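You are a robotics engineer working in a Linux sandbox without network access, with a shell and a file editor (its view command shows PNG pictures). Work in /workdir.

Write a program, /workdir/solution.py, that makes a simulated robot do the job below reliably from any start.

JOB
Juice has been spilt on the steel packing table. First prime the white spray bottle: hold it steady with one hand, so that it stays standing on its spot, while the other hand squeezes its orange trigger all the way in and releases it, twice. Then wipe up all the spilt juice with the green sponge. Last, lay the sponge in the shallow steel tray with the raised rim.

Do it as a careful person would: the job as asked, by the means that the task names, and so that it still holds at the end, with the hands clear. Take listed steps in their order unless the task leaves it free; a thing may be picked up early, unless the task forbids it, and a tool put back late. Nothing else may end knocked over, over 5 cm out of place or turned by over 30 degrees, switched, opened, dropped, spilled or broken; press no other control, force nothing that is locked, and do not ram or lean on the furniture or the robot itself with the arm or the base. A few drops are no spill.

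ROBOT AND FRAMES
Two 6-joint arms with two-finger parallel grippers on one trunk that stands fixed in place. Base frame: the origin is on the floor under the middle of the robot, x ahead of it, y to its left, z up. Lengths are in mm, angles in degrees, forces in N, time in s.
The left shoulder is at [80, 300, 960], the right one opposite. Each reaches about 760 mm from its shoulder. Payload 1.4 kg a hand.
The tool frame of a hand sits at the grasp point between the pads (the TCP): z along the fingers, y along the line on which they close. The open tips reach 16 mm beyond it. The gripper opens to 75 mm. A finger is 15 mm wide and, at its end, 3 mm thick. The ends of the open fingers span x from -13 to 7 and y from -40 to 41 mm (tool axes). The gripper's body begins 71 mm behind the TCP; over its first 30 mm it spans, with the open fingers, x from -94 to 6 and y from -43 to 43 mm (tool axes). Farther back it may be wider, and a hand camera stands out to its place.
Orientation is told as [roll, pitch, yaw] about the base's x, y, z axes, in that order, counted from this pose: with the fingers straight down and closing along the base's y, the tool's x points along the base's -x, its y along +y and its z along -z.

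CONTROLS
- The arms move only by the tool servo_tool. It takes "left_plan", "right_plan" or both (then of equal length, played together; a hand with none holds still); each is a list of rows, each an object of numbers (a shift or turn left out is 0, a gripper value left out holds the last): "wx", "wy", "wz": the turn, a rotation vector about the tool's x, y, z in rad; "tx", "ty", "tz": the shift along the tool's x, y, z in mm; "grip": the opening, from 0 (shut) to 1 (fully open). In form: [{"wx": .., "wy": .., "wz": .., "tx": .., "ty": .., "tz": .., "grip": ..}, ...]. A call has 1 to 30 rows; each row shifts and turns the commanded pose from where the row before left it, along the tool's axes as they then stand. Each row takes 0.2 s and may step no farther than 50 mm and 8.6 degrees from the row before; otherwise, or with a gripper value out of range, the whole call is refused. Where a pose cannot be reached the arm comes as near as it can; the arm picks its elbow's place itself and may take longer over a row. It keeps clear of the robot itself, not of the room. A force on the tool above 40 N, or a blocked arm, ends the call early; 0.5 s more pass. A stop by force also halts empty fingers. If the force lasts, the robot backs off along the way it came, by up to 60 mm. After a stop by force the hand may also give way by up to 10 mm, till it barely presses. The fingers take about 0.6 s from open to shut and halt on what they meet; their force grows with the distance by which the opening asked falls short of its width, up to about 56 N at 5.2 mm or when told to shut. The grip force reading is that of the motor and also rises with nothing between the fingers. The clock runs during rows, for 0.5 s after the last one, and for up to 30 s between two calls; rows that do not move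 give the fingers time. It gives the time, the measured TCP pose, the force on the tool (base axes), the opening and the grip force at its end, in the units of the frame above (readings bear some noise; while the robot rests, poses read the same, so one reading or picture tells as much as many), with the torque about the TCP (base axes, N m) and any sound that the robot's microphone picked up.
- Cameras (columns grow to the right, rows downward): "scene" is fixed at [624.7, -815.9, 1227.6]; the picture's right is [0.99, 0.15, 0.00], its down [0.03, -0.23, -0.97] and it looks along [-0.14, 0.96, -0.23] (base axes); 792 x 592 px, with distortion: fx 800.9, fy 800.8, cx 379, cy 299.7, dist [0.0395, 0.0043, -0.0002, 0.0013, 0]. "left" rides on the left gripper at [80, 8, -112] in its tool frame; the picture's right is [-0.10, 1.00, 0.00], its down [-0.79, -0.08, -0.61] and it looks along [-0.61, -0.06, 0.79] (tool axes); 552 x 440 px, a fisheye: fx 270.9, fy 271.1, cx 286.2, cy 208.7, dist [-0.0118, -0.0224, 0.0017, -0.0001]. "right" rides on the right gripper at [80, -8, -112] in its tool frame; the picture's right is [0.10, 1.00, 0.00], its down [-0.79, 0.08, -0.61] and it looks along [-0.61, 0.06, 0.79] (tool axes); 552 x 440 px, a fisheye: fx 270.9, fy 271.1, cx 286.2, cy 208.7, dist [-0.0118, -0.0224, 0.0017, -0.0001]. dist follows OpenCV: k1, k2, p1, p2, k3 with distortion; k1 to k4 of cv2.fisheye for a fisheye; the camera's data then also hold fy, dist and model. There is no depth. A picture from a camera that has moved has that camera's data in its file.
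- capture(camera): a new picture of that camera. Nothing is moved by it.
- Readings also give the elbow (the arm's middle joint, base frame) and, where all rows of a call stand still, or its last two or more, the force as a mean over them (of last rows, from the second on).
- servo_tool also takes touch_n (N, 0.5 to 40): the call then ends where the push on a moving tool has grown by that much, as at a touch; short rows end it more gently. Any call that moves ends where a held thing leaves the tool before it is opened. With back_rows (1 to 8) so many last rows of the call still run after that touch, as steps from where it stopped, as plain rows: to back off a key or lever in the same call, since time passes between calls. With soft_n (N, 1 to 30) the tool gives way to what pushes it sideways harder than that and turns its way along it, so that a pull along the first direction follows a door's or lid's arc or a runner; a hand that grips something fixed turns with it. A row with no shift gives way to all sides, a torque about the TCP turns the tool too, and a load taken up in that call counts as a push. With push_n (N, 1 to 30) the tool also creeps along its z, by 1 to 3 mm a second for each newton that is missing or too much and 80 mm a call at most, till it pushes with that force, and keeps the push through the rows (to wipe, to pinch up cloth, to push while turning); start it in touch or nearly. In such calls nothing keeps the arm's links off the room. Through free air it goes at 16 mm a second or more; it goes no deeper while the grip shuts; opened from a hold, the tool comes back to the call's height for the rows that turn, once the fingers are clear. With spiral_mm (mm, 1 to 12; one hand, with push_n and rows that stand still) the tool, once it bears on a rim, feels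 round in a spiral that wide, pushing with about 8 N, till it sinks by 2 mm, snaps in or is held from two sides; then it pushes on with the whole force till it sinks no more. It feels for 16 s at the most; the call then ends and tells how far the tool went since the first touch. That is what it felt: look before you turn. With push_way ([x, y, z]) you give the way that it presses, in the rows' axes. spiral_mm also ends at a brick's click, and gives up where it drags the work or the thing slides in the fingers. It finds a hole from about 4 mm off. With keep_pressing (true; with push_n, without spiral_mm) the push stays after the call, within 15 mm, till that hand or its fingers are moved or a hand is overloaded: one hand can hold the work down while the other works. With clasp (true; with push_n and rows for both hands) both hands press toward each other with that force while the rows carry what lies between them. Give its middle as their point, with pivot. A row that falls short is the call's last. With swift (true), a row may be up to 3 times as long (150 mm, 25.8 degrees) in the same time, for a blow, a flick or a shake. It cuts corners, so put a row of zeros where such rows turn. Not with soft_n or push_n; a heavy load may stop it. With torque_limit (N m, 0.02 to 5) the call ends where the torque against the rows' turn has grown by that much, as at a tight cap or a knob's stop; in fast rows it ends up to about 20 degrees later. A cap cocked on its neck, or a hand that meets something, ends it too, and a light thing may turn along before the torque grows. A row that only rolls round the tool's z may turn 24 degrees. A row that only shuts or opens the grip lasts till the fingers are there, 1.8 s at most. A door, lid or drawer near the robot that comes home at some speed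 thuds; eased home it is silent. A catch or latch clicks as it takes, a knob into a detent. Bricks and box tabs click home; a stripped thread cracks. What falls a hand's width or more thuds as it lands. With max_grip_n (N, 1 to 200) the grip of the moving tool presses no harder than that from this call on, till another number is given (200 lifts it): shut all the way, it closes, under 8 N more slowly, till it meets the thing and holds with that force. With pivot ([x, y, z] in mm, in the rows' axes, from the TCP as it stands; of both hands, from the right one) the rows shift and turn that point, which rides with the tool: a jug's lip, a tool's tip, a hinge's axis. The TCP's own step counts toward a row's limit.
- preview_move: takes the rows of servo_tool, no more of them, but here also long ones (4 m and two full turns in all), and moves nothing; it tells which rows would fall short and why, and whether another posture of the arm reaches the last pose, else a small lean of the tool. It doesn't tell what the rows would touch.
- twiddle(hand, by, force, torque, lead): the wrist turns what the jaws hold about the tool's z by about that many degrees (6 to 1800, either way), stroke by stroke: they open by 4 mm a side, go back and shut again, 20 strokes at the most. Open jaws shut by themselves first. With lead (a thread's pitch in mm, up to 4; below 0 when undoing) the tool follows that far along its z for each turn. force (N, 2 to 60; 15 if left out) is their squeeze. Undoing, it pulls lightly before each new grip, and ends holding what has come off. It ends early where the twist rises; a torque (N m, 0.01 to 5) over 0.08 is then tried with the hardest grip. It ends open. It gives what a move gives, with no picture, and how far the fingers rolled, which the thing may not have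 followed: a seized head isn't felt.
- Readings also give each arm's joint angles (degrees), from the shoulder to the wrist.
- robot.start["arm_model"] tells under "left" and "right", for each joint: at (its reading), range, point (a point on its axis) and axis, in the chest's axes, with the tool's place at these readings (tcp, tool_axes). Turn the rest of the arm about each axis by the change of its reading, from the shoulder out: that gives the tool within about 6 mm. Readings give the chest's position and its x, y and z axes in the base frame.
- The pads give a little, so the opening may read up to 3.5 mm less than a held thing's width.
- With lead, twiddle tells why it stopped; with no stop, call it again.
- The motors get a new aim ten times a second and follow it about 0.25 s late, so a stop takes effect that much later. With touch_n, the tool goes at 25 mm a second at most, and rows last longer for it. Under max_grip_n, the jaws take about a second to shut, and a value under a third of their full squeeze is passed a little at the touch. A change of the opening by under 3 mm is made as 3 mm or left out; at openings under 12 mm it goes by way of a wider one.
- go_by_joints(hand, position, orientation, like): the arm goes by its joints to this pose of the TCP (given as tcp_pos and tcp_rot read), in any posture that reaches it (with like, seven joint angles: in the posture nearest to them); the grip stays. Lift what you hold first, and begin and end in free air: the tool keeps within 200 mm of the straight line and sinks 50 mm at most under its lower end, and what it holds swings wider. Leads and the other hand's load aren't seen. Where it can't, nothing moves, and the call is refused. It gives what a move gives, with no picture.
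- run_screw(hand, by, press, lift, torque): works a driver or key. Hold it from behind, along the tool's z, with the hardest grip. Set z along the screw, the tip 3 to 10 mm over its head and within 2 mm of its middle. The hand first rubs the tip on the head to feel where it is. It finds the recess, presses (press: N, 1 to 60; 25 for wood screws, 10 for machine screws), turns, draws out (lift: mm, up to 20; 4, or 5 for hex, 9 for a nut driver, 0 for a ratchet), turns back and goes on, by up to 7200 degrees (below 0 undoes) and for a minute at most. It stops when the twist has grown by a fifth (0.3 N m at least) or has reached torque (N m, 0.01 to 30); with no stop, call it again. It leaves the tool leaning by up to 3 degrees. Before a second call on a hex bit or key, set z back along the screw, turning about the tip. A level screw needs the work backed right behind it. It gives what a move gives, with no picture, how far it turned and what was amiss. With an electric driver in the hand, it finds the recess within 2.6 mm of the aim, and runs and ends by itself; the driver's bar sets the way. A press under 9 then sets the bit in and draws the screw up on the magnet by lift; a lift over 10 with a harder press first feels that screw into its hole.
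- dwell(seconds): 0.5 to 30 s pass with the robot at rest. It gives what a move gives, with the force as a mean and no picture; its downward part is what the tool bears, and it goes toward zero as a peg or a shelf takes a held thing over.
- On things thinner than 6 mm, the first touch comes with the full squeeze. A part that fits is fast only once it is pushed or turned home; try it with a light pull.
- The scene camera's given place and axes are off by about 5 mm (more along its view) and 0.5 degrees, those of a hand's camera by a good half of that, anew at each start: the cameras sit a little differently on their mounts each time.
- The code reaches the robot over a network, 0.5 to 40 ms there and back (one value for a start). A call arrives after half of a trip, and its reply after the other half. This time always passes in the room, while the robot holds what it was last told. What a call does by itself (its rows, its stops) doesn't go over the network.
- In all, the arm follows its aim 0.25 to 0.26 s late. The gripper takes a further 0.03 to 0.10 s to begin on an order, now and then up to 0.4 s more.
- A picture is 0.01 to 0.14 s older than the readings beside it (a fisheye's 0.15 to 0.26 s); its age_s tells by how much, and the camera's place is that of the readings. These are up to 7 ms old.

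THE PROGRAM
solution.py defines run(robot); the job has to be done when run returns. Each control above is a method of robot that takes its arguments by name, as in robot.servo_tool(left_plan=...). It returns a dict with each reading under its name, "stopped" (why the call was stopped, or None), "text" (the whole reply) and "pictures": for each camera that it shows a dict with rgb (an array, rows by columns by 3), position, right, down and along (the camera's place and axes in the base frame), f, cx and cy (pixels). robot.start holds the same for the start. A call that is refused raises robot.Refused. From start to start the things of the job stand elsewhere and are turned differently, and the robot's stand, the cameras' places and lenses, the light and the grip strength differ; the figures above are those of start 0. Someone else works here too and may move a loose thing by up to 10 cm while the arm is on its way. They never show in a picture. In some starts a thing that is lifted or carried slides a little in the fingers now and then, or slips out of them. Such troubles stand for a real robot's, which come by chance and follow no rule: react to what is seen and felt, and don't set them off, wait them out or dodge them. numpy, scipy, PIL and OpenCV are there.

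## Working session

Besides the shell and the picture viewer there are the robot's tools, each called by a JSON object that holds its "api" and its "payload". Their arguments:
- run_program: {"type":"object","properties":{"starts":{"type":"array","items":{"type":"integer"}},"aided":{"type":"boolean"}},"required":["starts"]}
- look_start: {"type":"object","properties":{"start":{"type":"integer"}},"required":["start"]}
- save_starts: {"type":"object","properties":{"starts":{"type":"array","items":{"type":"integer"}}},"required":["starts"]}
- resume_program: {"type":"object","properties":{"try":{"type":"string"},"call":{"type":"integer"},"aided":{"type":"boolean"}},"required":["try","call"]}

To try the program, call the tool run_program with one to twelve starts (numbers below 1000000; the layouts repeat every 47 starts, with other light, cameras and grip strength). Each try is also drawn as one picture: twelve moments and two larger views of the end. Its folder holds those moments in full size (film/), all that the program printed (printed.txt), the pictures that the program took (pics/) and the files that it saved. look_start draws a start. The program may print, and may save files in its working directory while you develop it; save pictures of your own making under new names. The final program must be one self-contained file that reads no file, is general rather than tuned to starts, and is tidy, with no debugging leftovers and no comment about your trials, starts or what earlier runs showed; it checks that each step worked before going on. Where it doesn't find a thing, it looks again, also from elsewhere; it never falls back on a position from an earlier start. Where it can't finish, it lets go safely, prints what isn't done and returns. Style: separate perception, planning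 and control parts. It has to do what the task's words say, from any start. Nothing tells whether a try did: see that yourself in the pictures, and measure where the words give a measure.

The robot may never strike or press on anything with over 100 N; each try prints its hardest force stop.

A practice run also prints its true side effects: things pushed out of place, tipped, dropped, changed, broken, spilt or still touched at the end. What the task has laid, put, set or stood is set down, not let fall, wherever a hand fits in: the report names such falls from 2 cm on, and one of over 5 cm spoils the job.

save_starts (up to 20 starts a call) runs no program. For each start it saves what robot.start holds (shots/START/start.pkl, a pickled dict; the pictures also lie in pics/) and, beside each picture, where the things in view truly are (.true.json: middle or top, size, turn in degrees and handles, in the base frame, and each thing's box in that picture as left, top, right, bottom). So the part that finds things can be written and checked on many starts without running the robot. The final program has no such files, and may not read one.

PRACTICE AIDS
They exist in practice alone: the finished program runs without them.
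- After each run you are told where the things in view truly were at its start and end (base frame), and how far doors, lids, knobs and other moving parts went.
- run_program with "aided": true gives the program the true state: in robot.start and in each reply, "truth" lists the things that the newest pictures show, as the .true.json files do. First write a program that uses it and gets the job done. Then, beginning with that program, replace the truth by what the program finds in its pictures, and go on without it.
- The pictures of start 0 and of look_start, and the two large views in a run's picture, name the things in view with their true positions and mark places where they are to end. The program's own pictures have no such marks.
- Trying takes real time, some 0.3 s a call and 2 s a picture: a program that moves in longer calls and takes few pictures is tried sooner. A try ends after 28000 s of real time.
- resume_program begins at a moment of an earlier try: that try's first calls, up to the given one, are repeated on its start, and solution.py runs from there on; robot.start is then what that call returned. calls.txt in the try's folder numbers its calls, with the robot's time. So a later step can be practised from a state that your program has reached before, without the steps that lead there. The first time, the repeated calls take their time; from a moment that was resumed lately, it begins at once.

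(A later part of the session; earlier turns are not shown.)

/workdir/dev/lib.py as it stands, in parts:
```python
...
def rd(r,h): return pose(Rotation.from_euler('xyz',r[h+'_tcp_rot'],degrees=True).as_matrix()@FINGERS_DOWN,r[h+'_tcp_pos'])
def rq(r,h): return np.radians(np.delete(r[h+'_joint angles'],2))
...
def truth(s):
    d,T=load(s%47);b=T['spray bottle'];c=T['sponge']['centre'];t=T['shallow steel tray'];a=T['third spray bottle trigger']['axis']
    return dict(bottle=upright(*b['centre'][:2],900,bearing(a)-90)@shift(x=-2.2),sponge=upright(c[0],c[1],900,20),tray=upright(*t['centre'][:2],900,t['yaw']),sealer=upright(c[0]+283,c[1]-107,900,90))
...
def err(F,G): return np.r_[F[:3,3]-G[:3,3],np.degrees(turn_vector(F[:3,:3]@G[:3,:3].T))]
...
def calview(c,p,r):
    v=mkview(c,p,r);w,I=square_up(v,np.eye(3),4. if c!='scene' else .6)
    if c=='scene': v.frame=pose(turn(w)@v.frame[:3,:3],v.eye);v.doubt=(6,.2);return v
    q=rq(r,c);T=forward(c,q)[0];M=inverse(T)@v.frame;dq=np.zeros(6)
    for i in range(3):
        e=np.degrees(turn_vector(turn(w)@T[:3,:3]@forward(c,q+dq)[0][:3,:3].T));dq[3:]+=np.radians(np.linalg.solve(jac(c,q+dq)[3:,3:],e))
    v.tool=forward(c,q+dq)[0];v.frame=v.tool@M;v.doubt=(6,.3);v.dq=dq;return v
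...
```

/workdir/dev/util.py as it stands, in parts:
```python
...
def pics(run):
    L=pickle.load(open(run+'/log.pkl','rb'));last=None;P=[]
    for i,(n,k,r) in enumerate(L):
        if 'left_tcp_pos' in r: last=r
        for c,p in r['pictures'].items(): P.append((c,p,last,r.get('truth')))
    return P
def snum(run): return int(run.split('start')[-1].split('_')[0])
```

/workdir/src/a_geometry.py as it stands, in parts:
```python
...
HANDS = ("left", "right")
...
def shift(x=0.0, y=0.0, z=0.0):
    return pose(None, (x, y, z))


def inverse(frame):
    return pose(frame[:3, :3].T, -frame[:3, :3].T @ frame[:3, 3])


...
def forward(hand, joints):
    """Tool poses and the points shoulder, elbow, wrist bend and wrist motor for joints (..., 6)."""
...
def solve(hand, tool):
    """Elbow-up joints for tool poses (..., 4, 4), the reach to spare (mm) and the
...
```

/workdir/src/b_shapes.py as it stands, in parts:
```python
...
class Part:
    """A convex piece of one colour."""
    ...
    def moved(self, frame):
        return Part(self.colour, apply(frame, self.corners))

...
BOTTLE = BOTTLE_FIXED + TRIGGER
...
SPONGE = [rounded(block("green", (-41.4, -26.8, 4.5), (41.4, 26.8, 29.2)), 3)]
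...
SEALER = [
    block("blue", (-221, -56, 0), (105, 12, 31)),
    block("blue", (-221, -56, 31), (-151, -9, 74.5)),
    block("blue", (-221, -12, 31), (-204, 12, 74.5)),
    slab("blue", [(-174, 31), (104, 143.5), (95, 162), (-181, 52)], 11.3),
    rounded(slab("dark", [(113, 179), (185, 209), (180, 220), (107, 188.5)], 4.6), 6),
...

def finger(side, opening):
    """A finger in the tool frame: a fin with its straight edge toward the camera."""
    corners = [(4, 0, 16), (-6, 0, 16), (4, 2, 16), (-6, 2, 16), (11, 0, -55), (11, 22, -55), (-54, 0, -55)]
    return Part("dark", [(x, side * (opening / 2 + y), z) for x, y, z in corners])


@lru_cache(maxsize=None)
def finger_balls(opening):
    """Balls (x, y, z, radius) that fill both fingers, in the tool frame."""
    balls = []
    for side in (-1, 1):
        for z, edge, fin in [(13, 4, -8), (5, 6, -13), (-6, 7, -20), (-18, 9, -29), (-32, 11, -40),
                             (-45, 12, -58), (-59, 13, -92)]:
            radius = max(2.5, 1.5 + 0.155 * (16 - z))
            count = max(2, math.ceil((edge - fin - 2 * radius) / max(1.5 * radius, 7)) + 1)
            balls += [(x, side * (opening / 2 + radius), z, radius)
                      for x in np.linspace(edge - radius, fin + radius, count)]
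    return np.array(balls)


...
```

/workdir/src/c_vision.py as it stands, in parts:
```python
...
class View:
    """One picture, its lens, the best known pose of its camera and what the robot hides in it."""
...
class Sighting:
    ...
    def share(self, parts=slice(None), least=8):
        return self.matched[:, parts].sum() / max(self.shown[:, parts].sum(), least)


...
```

View /tmp/v.png

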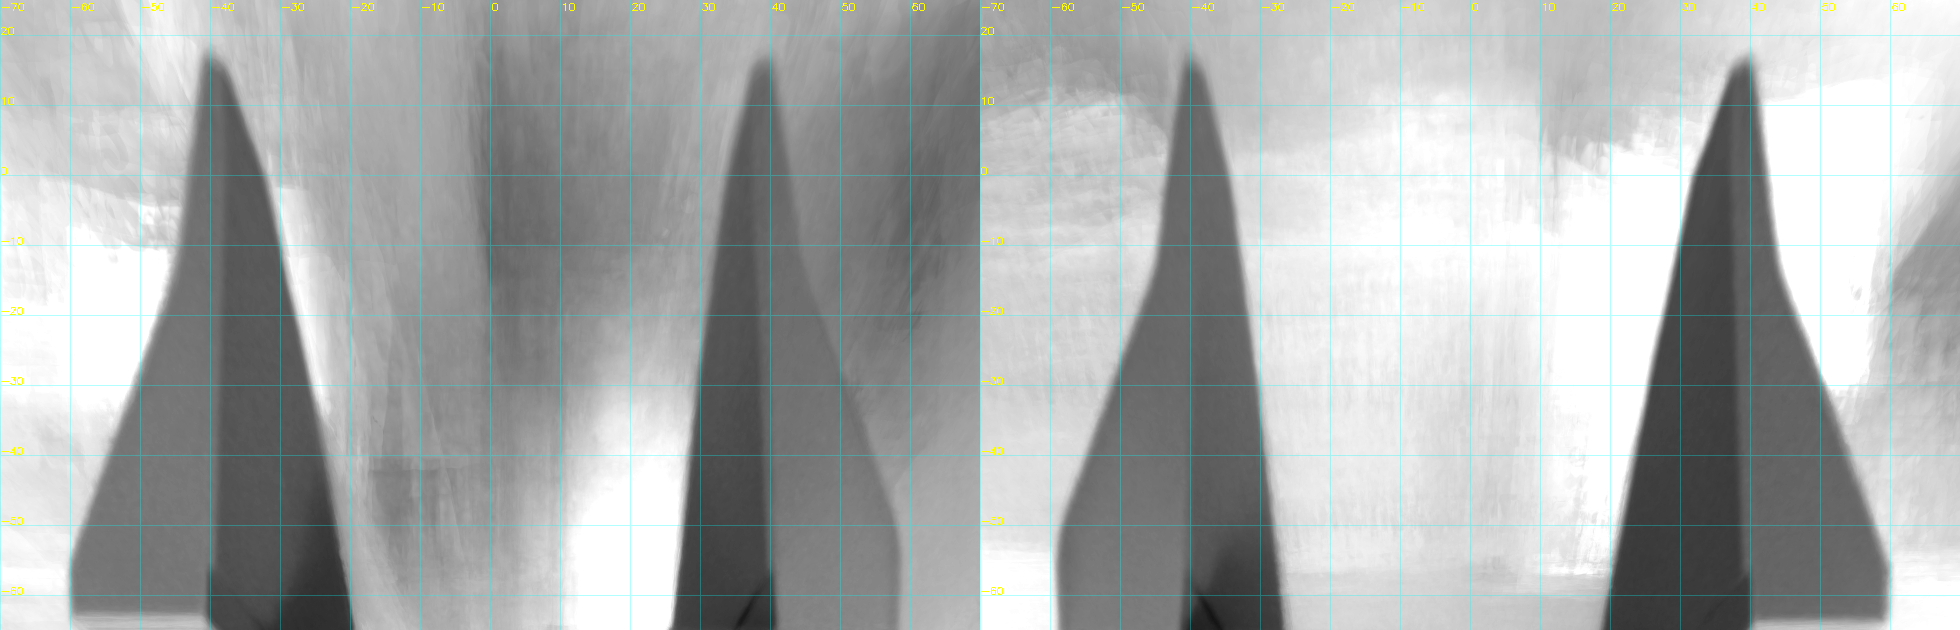

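```bash
cd /workdir/src; python3 - <<'E'
s=open('b_shapes.py').read()
a=s.index('def finger(');b=s.index('@lru_cache')
s=s[:a].rstrip('\n')+'''

# The open fingers in the tool frame, from three cross sections each.
FINGER_SECTIONS = [[(5, 38, 17), (5, 40.3, 17), (-3.3, 37.7, 13.8)],
                   [(6.4, 37.7, -12), (6.4, 44, -12), (-18.6, 37.7, -0.8)],
                   [(8.5, 37.7, -54), (8.5, 58.8, -54), (-36.2, 37.7, -27.1)]]
OPEN_FINGERS = [Part("dark", np.array(first + second) * (1, side, 1))
                for side in (-1, 1) for first, second in zip(FINGER_SECTIONS, FINGER_SECTIONS[1:])]


'''+s[b:]
s=s.replace("(5, 6, -13), (-6, 7, -20), (-18, 9, -29), (-32, 11, -40)","(5, 6, -14), (-6, 7, -22), (-18, 9, -30), (-32, 11, -41)")
open('b_shapes.py','w').write(s)
E
cd ../dev; cat > armerr.py <<'E'
from lib import *
def mount(c,P):
    M=[]
    for cc,p,r,_ in P:
        if cc!=c or r[c+'_width']<74: continue
        v=View(p,(2.5,.3));v.frame=inverse(rd(r,c))@v.frame;v.hidden[256:]=1
        f=fit([v],OPEN_FINGERS,np.eye(4),doubt=(.01,)*6,reaches=(16,12,8,6,4,3,2));M.append((f.share(),inverse(f.seen_as[0])@v.frame,f.seen_as[0][:3,3]))
    print('   mount',np.round([m[0]*100 for m in M]),np.mean([m[2] for m in M],0),np.std([m[2] for m in M],0))
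    return max(M,key=lambda m:m[0])[1]
D=[]
for run in sorted(glob.glob('../runs/005*')):
    P=pics(run);G=truth(snum(run));parts=[q.moved(shift(-600,-100,-900)@G[k]) for k,S in[('sealer',SEALER),('sponge',SPONGE),('bottle',BOTTLE)] for q in S]
    for h in HANDS:
        M=mount(h,P)
        for c,p,r,_ in P[3:]:
            if c!=h: continue
            v=calview(c,p,r);q=rq(r,c);T0=forward(c,q)[0];v.frame[:3,3]+=(T0[:3,3]-v.tool[:3,3])*.7;v.doubt=(10,.2)
            f=fit([v],parts,shift(600,100,900),doubt=(.01,)*6,reaches=(14,12,8,6,4,3,2,2))
            T=shift(600,100,900)@inverse(f.seen_as[0])@v.frame@inverse(M);e=err(T,T0);R=T0[:3,:3]
            print(snum(run),c,'%.2f'%f.share(),'base',e[:3],'tool',e[:3]@R,e[3:]@R,'dq',np.degrees(solve(c,T)[0]-q))
E
python3 armerr.py
```

```text
   mount [82. 85. 90. 85.] [ 0.  -2.9  3.3] [0.2 0.2 0.1]
1 left 0.80 base [ 1.7 -1.2 -0.6] tool [-1.5 -0.3  1.6] [-0.6 -0.7  0.3] dq [ 0.4 -0.3  0.8 -1.1  0.8  0.1]
1 left 0.74 base [-6.  -1.7 -1.2] tool [ 3.2 -2.7 -4.7] [-0.1 -1.2  0.9] dq [ 1.6 -2.   2.  -1.1  1.6 -0.5]
1 left 0.63 base [-8.4 -2.  -1.5] tool [ 1.6 -3.  -8.1] [-0.1 -1.3  0.5] dq [ 0.5 -1.5  3.6 -3.4  0.6 -0.5]
   mount [90. 87. 86. 77.] [ 0.4 -2.6 -1. ] [0.1 0.1 0.3]
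1 right 0.82 base [ 0.1 10.3  2. ] tool [-2.7 10.1 -0.7] [-1.5 -2.7 -0.4] dq [ 1.5 -1.9  2.5 -3.4 -0.3  0.6]
1 right 0.78 base [-6.5  6.2  8.7] tool [-7.7  9.  -4.3] [-0.8 -2.9 -1.4] dq [ 2.  -1.8  1.4 -2.5  0.9 -0.4]
1 right 0.63 base [-10.5   0.3  10.1] tool [-10.1   6.1  -8.7] [-1.3 -2.6 -1.7] dq [ 0.4 -2.2  3.5 -3.9 -0.9 -1.6]
   mount [76. 85. 89. 85.] [ 1.7 -2.1  1.3] [0.1 0.2 0.2]
12 left 0.73 base [ 1.4  5.6 -7.5] tool [4.8 5.7 5.8] [-1.4  3.  -0.4] dq [-0.4  2.1 -1.4  2.4  1.1  0.1]
12 left 0.75 base [ -0.    3.  -13.4] tool [12.7  2.8  4.6] [-1.   2.6  0.2] dq [-0.1  0.8  0.7  1.1  0.7  0.2]
12 left 0.70 base [  6.2  -0.8 -16.4] tool [16.3  0.2  6.5] [-0.9  2.9 -0.6] dq [ 0.3  2.3 -1.1  1.7  1.2  0.6]
   mount [90. 88. 83. 79.] [ 2.2 -1.9 -0.6] [0.1 0.3 0.3]
12 right 0.86 base [-2.   8.1  3.6] tool [-1.4  8.3 -3.3] [ 3.7 -4.1  1.8] dq [ 4.3 -2.5  3.1 -3.3  6.8  4.9]
12 right 0.81 base [-6.3  6.4  8.8] tool [-7.7  9.  -4.2] [ 4.1 -3.   1.4] dq [ 5.4 -2.   1.5 -2.7  9.1  3.5]
12 right 0.38 base [ 2.3 -5.3  5. ] tool [-5.  -5.6 -1.5] [ 3.5 -3.   1.7] dq [ 0.4 -0.2  2.1 -4.9  4.   1.6]
   mount [58. 88. 87. 86.] [ 1.5  1.9 -6. ] [0.1 0.1 0.4]
26 left 0.81 base [  4.6   8.6 -14.6] tool [ 6.8  9.9 12.9] [-1.5  5.7  3.3] dq [-0.5  4.5 -3.1  4.3  1.4 -3.6]
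26 left 0.81 base [  9.6   2.8 -24.7] tool [19.4  4.4 17.6] [-0.8  5.4  3.9] dq [-0.4  4.1 -0.2  1.6  0.4 -3.3]
26 left 0.11 base [-23.6  -1.8  -9.6] tool [  9.8  -6.  -22.8] [-0.4  5.4  3. ] dq [ 1.7 -4.5  1.9  7.9  2.2 -2.8]
   mount [87. 87. 87. 72.] [3.6 1.1 1.1] [0.2 0.2 0.2]
26 right 0.82 base [ 2.4  7.9 -0.3] tool [-3.   7.3  2.2] [ 0.7 -1.9  1.9] dq [ 1.7 -0.7  1.5 -2.3  1.9  3.1]
26 right 0.78 base [-3.8  1.8  4.5] tool [-3.5  3.8 -3.3] [ 1.1 -1.4  1.3] dq [ 1.6 -1.1  0.7 -1.   2.6  2. ]
26 right 0.77 base [-4.1  1.9  3.7] tool [-3.7  3.8 -2.4] [ 0.2 -0.9  1.2] dq [ 0.4 -0.7  1.1 -1.3  0.7  1.2]
   mount [65. 77. 88. 69.] [-0.8 -0.7  2.5] [0.3 0.2 0.4]
29 left 0.78 base [ 1.2  3.8 -6.5] tool [3.7 4.  5.3] [-0.8  2.4 -1.9] dq [-0.6  1.7 -1.1  1.8  0.4  1.3]
29 left 0.80 base [  1.9  -0.9 -10.8] tool [ 9.2 -0.6  6.1] [-0.6  2.4 -1. ] dq [ 0.2  1.5 -0.   1.1  0.6  1.5]
29 left 0.70 base [  8.1   0.6 -14.5] tool [14.4  4.   7.2] [-0.7  2.7 -1.3] dq [-0.6  2.4 -1.4  1.8  0.1  1.3]
   mount [86. 82. 88. 71.] [-0.2  0.5  0.4] [0.1 0.2 0.3]
29 right 0.79 base [-0.1  4.5  1.8] tool [-1.5  4.5 -1.2] [ 0.5 -1.9  0.1] dq [ 1.4 -1.3  1.6 -2.   1.5  1.1]
29 right 0.70 base [-4.6  1.1  6.4] tool [-4.8  3.8 -5.1] [ 1.  -1.6 -0.4] dq [ 1.8 -1.5  0.6 -0.9  2.7  0.4]
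29 right 0.75 base [-5.7  2.   6.3] tool [-6.4  4.6 -3.9] [ 0.4 -1.8 -0.3] dq [ 1.1 -1.   1.3 -2.1  1.5 -0.3]
   mount [63. 79. 89. 85.] [ 4.9 -0.5 -2.3] [0.1 0.2 0.2]
3 left 0.75 base [ 0.2  3.  -6.5] tool [4.3 2.8 5. ] [ 2.4  2.5 -3.6] dq [-2.4  1.7 -1.   1.8 -3.6  1.4]
3 left 0.78 base [ -0.1  -1.6 -12. ] tool [11.1 -1.7  4.7] [ 2.1  2.4 -2.3] dq [-2.3  0.7  0.7  0.8 -4.4  1.6]
3 left 0.76 base [  6.3  -1.3 -13.1] tool [13.1  0.4  6.4] [ 2.3  2.5 -2.3] dq [-1.8  2.3 -1.1  1.3 -4.1  2.2]
   mount [92. 90. 90. 74.] [-1.1  0.6  3.2] [0.2 0.1 0.2]
3 right 0.84 base [1.5 4.8 1.4] tool [-2.7  4.5  0. ] [ 1.3 -1.8  1.8] dq [ 1.6 -0.8  1.1 -1.7  2.5  2.9]
3 right 0.78 base [-2.1  3.6  2.9] tool [-2.9  4.1 -0.5] [ 1.5 -1.2  1.6] dq [ 1.9 -0.7  0.7 -1.3  3.2  2.5]
3 right 0.76 base [-5.2  2.5  3.2] tool [-3.2  5.1 -2.7] [ 1.1 -1.   1.7] dq [ 1.  -0.6  1.  -1.3  2.2  1.7]
   mount [74. 86. 89. 80.] [-2.8  1.  -0.5] [0.2 0.1 0.2]
4 left 0.82 base [  3.6   8.5 -14.7] tool [ 7.9  9.3 12.4] [0.5 6.2 2.2] dq [-1.7  4.9 -3.8  5.1 -1.2 -3.7]
4 left 0.80 base [  9.6   2.  -28.8] tool [23.1  3.6 19.5] [0.8 6.2 3.4] dq [-1.7  4.3  0.   1.8 -2.5 -3.5]
4 left 0.15 base [-18.    0.8 -17. ] tool [ 16.9  -3.  -17.8] [1.3 5.7 2.5] dq [ 0.7 -3.7 -0.6 10.  -0.5 -2.5]
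   mount [88. 90. 85. 87.] [ 2.  -2.8  1.8] [0.2 0.1 0.3]
4 right 0.83 base [ 1.7  2.  -4.8] tool [0.8 1.7 5.2] [-0.3  0.7 -3.9] dq [ 0.6  0.8  0.2 -0.2 -0.1 -3.3]
4 right 0.80 base [ 3.6  1.7 -6.5] tool [ 4.6 -1.   6. ] [-0.2  0.8 -4.2] dq [ 0.6  0.9  0.4 -0.5  0.4 -4.1]
4 right 0.77 base [ 4.8 -0.5 -7.9] tool [ 7.9 -3.8  3.1] [-0.6  1.1 -4.7] dq [-0.3  1.1 -0.5  0.5 -0.8 -4.8]
```

```bash
cd /workdir; ls -la . src dev runs; cat src/a_geometry.py
```

```text
.:
total 44
drwxr-xr-x  8 agent agent 4096 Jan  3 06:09 .
drwxr-xr-x 22 root  root  4096 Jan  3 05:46 ..
drwxr-xr-x  2 agent agent 4096 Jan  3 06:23 dev
drwxr-xr-x  2 agent agent 4096 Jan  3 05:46 pics
drwxr-xr-x  9 agent agent 4096 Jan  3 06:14 runs
drwxr-xr-x 55 agent agent 4096 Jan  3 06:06 shots
-rw-r--r--  1 agent agent 8322 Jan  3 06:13 solution.py
drwxr-xr-x  2 agent agent 4096 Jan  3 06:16 src
drwxr-xr-x  3 agent agent 4096 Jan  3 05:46 start0

dev:
total 60
drwxr-xr-x 2 agent agent 4096 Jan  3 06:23 .
drwxr-xr-x 8 agent agent 4096 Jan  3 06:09 ..
-rw-r--r-- 1 agent agent 1224 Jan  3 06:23 armerr.py
-rw-r--r-- 1 agent agent 1897 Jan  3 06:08 e1.py
-rw-r--r-- 1 agent agent 1393 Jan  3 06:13 e2.py
-rw-r--r-- 1 agent agent 2289 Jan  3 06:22 fing.py
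-rw-r--r-- 1 agent agent 2463 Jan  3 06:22 lib.py
-rw-r--r-- 1 agent agent  650 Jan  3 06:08 logger.py
-rw-r--r-- 1 agent agent 5354 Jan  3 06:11 plan0.py
-rw-r--r-- 1 agent agent 3966 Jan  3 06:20 shape.py
-rw-r--r-- 1 agent agent  746 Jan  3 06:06 summ.py
-rw-r--r-- 1 agent agent  634 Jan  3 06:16 t1.py
-rw-r--r-- 1 agent agent  692 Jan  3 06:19 t2.py
-rw-r--r-- 1 agent agent 2552 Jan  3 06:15 util.py

runs:
total 36
drwxr-xr-x 9 agent agent 4096 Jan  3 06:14 .
drwxr-xr-x 8 agent agent 4096 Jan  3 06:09 ..
drwxr-xr-x 4 agent agent 4096 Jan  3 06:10 004_start0
drwxr-xr-x 4 agent agent 4096 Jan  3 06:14 005_start1
drwxr-xr-x 4 agent agent 4096 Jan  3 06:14 005_start12
drwxr-xr-x 4 agent agent 4096 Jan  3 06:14 005_start26
drwxr-xr-x 4 agent agent 4096 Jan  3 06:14 005_start29
drwxr-xr-x 4 agent agent 4096 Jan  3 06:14 005_start3
drwxr-xr-x 4 agent agent 4096 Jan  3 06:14 005_start4

src:
total 40
drwxr-xr-x 2 agent agent  4096 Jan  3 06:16 .
drwxr-xr-x 8 agent agent  4096 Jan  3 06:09 ..
-rw-r--r-- 1 agent agent  6389 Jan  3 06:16 a_geometry.py
-rw-r--r-- 1 agent agent  6152 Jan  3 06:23 b_shapes.py
-rw-r--r-- 1 agent agent 15233 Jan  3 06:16 c_vision.py
import math
from functools import lru_cache

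import cv2
import numpy as np
from scipy import ndimage
from scipy.spatial import ConvexHull
from scipy.spatial.distance import cdist
from scipy.spatial.transform import Rotation

# =============================================================================
# GEOMETRY: poses and the arms' kinematics (mm; poses are 4 x 4 matrices)
# =============================================================================

UP = np.array([0.0, 0.0, 1.0])
HANDS = ("left", "right")
SIDE = {"left": 1.0, "right": -1.0}
OTHER = {"left": "right", "right": "left"}
FINGERS_DOWN = np.diag([-1.0, 1.0, -1.0])
FULL_OPENING = 75.0

TURRET_X, TURRET_Y, SHOULDER_Z, SHOULDER_OUT = 60.0, 300.0, 960.0, 20.0
UPPER_ARM, FOREARM, WRIST_LINK = 264.0, math.hypot(245.0, 60.0), 74.0
FOREARM_CRANK = math.atan2(60.0, 245.0)
WRIST_IN_TOOL = np.array([-44.0, 0.0, -166.5])
JOINT_LOW = np.radians([-148.0, -88.0, 2.0, -88.0, 2.0, -118.0])
JOINT_HIGH = np.radians([173.0, 118.0, 175.0, 88.0, 178.0, 118.0])


def pose(rotation=None, position=(0.0, 0.0, 0.0)):
    result = np.eye(4)
    if rotation is not None:
        result[:3, :3] = rotation
    result[:3, 3] = position
    return result


def shift(x=0.0, y=0.0, z=0.0):
    return pose(None, (x, y, z))


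def inverse(frame):
    return pose(frame[:3, :3].T, -frame[:3, :3].T @ frame[:3, 3])


def apply(frame, points):
    return np.asarray(points, float) @ frame[:3, :3].T + frame[:3, 3]


def turn(vector):
    return Rotation.from_rotvec(vector).as_matrix()


def turn_vector(rotation):
    return Rotation.from_matrix(rotation).as_rotvec()


def unit(vector):
    vector = np.asarray(vector, float)
    return vector / np.maximum(np.linalg.norm(vector, axis=-1, keepdims=True), 1e-9)


def wrap(degrees, period=360.0):
    return (degrees + period / 2) % period - period / 2


def upright(x, y, z, yaw):
    """The pose of a thing that stands at x, y, z with its x axis at the bearing yaw."""
    return pose(turn(UP * math.radians(yaw)), (x, y, z))


def bearing(vector):
    return math.degrees(math.atan2(vector[1], vector[0]))


def aim(azimuth, dip, roll=0.0):
    """Tool axes with the fingers toward azimuth, dip degrees below level, the camera beneath."""
    a, d, r = math.radians(azimuth), math.radians(dip), math.radians(roll)
    z = np.array([math.cos(a) * math.cos(d), math.sin(a) * math.cos(d), -math.sin(d)])
    y = np.array([-math.sin(a), math.cos(a), 0.0])
    x = np.array([-math.cos(a) * math.sin(d), -math.sin(a) * math.sin(d), -math.cos(d)])
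    return np.column_stack([x * math.cos(r) + y * math.sin(r), y * math.cos(r) - x * math.sin(r), z])


def gap(first, second):
    """How far two poses are apart, in mm and in degrees."""
    cosine = (np.trace(first[:3, :3].T @ second[:3, :3]) - 1) / 2
    return np.linalg.norm(first[:3, 3] - second[:3, 3]), math.degrees(math.acos(np.clip(cosine, -1, 1)))


def between(first, second, share):
    rotation = first[:3, :3] @ turn(share * turn_vector(first[:3, :3].T @ second[:3, :3]))
    return pose(rotation, first[:3, 3] + share * (second[:3, 3] - first[:3, 3]))


def straight(first, second, step=30.0, step_degrees=7.0):
    """Evenly spaced poses after first, up to second."""
    distance, angle = gap(first, second)
    count = max(1, math.ceil(max(distance / step, angle / step_degrees)))
    return [between(first, second, (i + 1) / count) for i in range(count)]


def forward(hand, joints):
    """Tool poses and the points shoulder, elbow, wrist bend and wrist motor for joints (..., 6)."""
    side = SIDE[hand]
    q = np.moveaxis(np.asarray(joints, float), -1, 0)[..., None]
    azimuth = -side * q[0]
    out = np.concatenate([np.cos(azimuth), np.sin(azimuth), 0 * azimuth], -1)
    across = np.concatenate([-np.sin(azimuth), np.cos(azimuth), 0 * azimuth], -1)

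    def leaning(angle):
        return np.sin(angle) * out + np.cos(angle) * UP

    shoulder = np.array([TURRET_X, side * TURRET_Y, SHOULDER_Z]) + SHOULDER_OUT * out
    elbow = shoulder + UPPER_ARM * leaning(q[1])
    bend = elbow + FOREARM * leaning(q[1] + q[2] - FOREARM_CRANK)
    link, back = leaning(q[1] + q[2] + q[3]), leaning(q[1] + q[2] + q[3] - math.pi / 2)
    wrist = bend + WRIST_LINK * link
    swing, roll = side * (q[4] - math.pi / 2), -side * q[5]
    z = np.cos(swing) * link + np.sin(swing) * across
    level_y = np.cos(swing) * across - np.sin(swing) * link
    x = -np.cos(roll) * back + np.sin(roll) * level_y
    y = np.cos(roll) * level_y + np.sin(roll) * back
    tool = np.zeros(wrist.shape[:-1] + (4, 4))
    tool[..., :3, :3] = np.stack([x, y, z], -1)
    tool[..., :3, 3] = wrist - tool[..., :3, :3] @ WRIST_IN_TOOL
    tool[..., 3, 3] = 1.0
    return tool, np.stack([shoulder, elbow, bend, wrist + 62.0 * back], -2)


def solve(hand, tool):
    """Elbow-up joints for tool poses (..., 4, 4), the reach to spare (mm) and the
    least distance to a joint's limit (degrees)."""
    side = SIDE[hand]
    x, z = tool[..., :3, 0], tool[..., :3, 2]
    wrist = tool[..., :3, 3] + tool[..., :3, :3] @ WRIST_IN_TOOL - [TURRET_X, side * TURRET_Y, SHOULDER_Z]
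    azimuth = np.arctan2(wrist[..., 1], wrist[..., 0])
    cos, sin = np.cos(azimuth), np.sin(azimuth)
    pitch = (np.arctan2(z[..., 0] * cos + z[..., 1] * sin, z[..., 2]) + 1.0) % (2 * math.pi) - 1.0
    swing = np.arcsin(np.clip(z[..., 1] * cos - z[..., 0] * sin, -1, 1))
    x_out, x_across = x[..., 0] * cos + x[..., 1] * sin, x[..., 1] * cos - x[..., 0] * sin
    x_link = x_out * np.sin(pitch) + x[..., 2] * np.cos(pitch)
    roll = np.arctan2(x_across * np.cos(swing) - x_link * np.sin(swing),
                      x_out * np.cos(pitch) - x[..., 2] * np.sin(pitch))
    out = np.hypot(wrist[..., 0], wrist[..., 1]) - SHOULDER_OUT - WRIST_LINK * np.sin(pitch)
    high = wrist[..., 2] - WRIST_LINK * np.cos(pitch)
    span = np.hypot(out, high)
    fold = np.arccos(np.clip((span ** 2 - UPPER_ARM ** 2 - FOREARM ** 2) / (2 * UPPER_ARM * FOREARM), -1, 1))
    lift = np.arctan2(out, high) - np.arctan2(FOREARM * np.sin(fold), UPPER_ARM + FOREARM * np.cos(fold))
    elbow = fold + FOREARM_CRANK
    joints = np.stack([-side * azimuth, lift, elbow, pitch - lift - elbow,
                       math.pi / 2 + side * swing, -side * roll], -1)
    room = np.degrees(np.minimum(joints - JOINT_LOW, JOINT_HIGH - joints).min(-1))
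    return joints, UPPER_ARM + FOREARM - span, room
```

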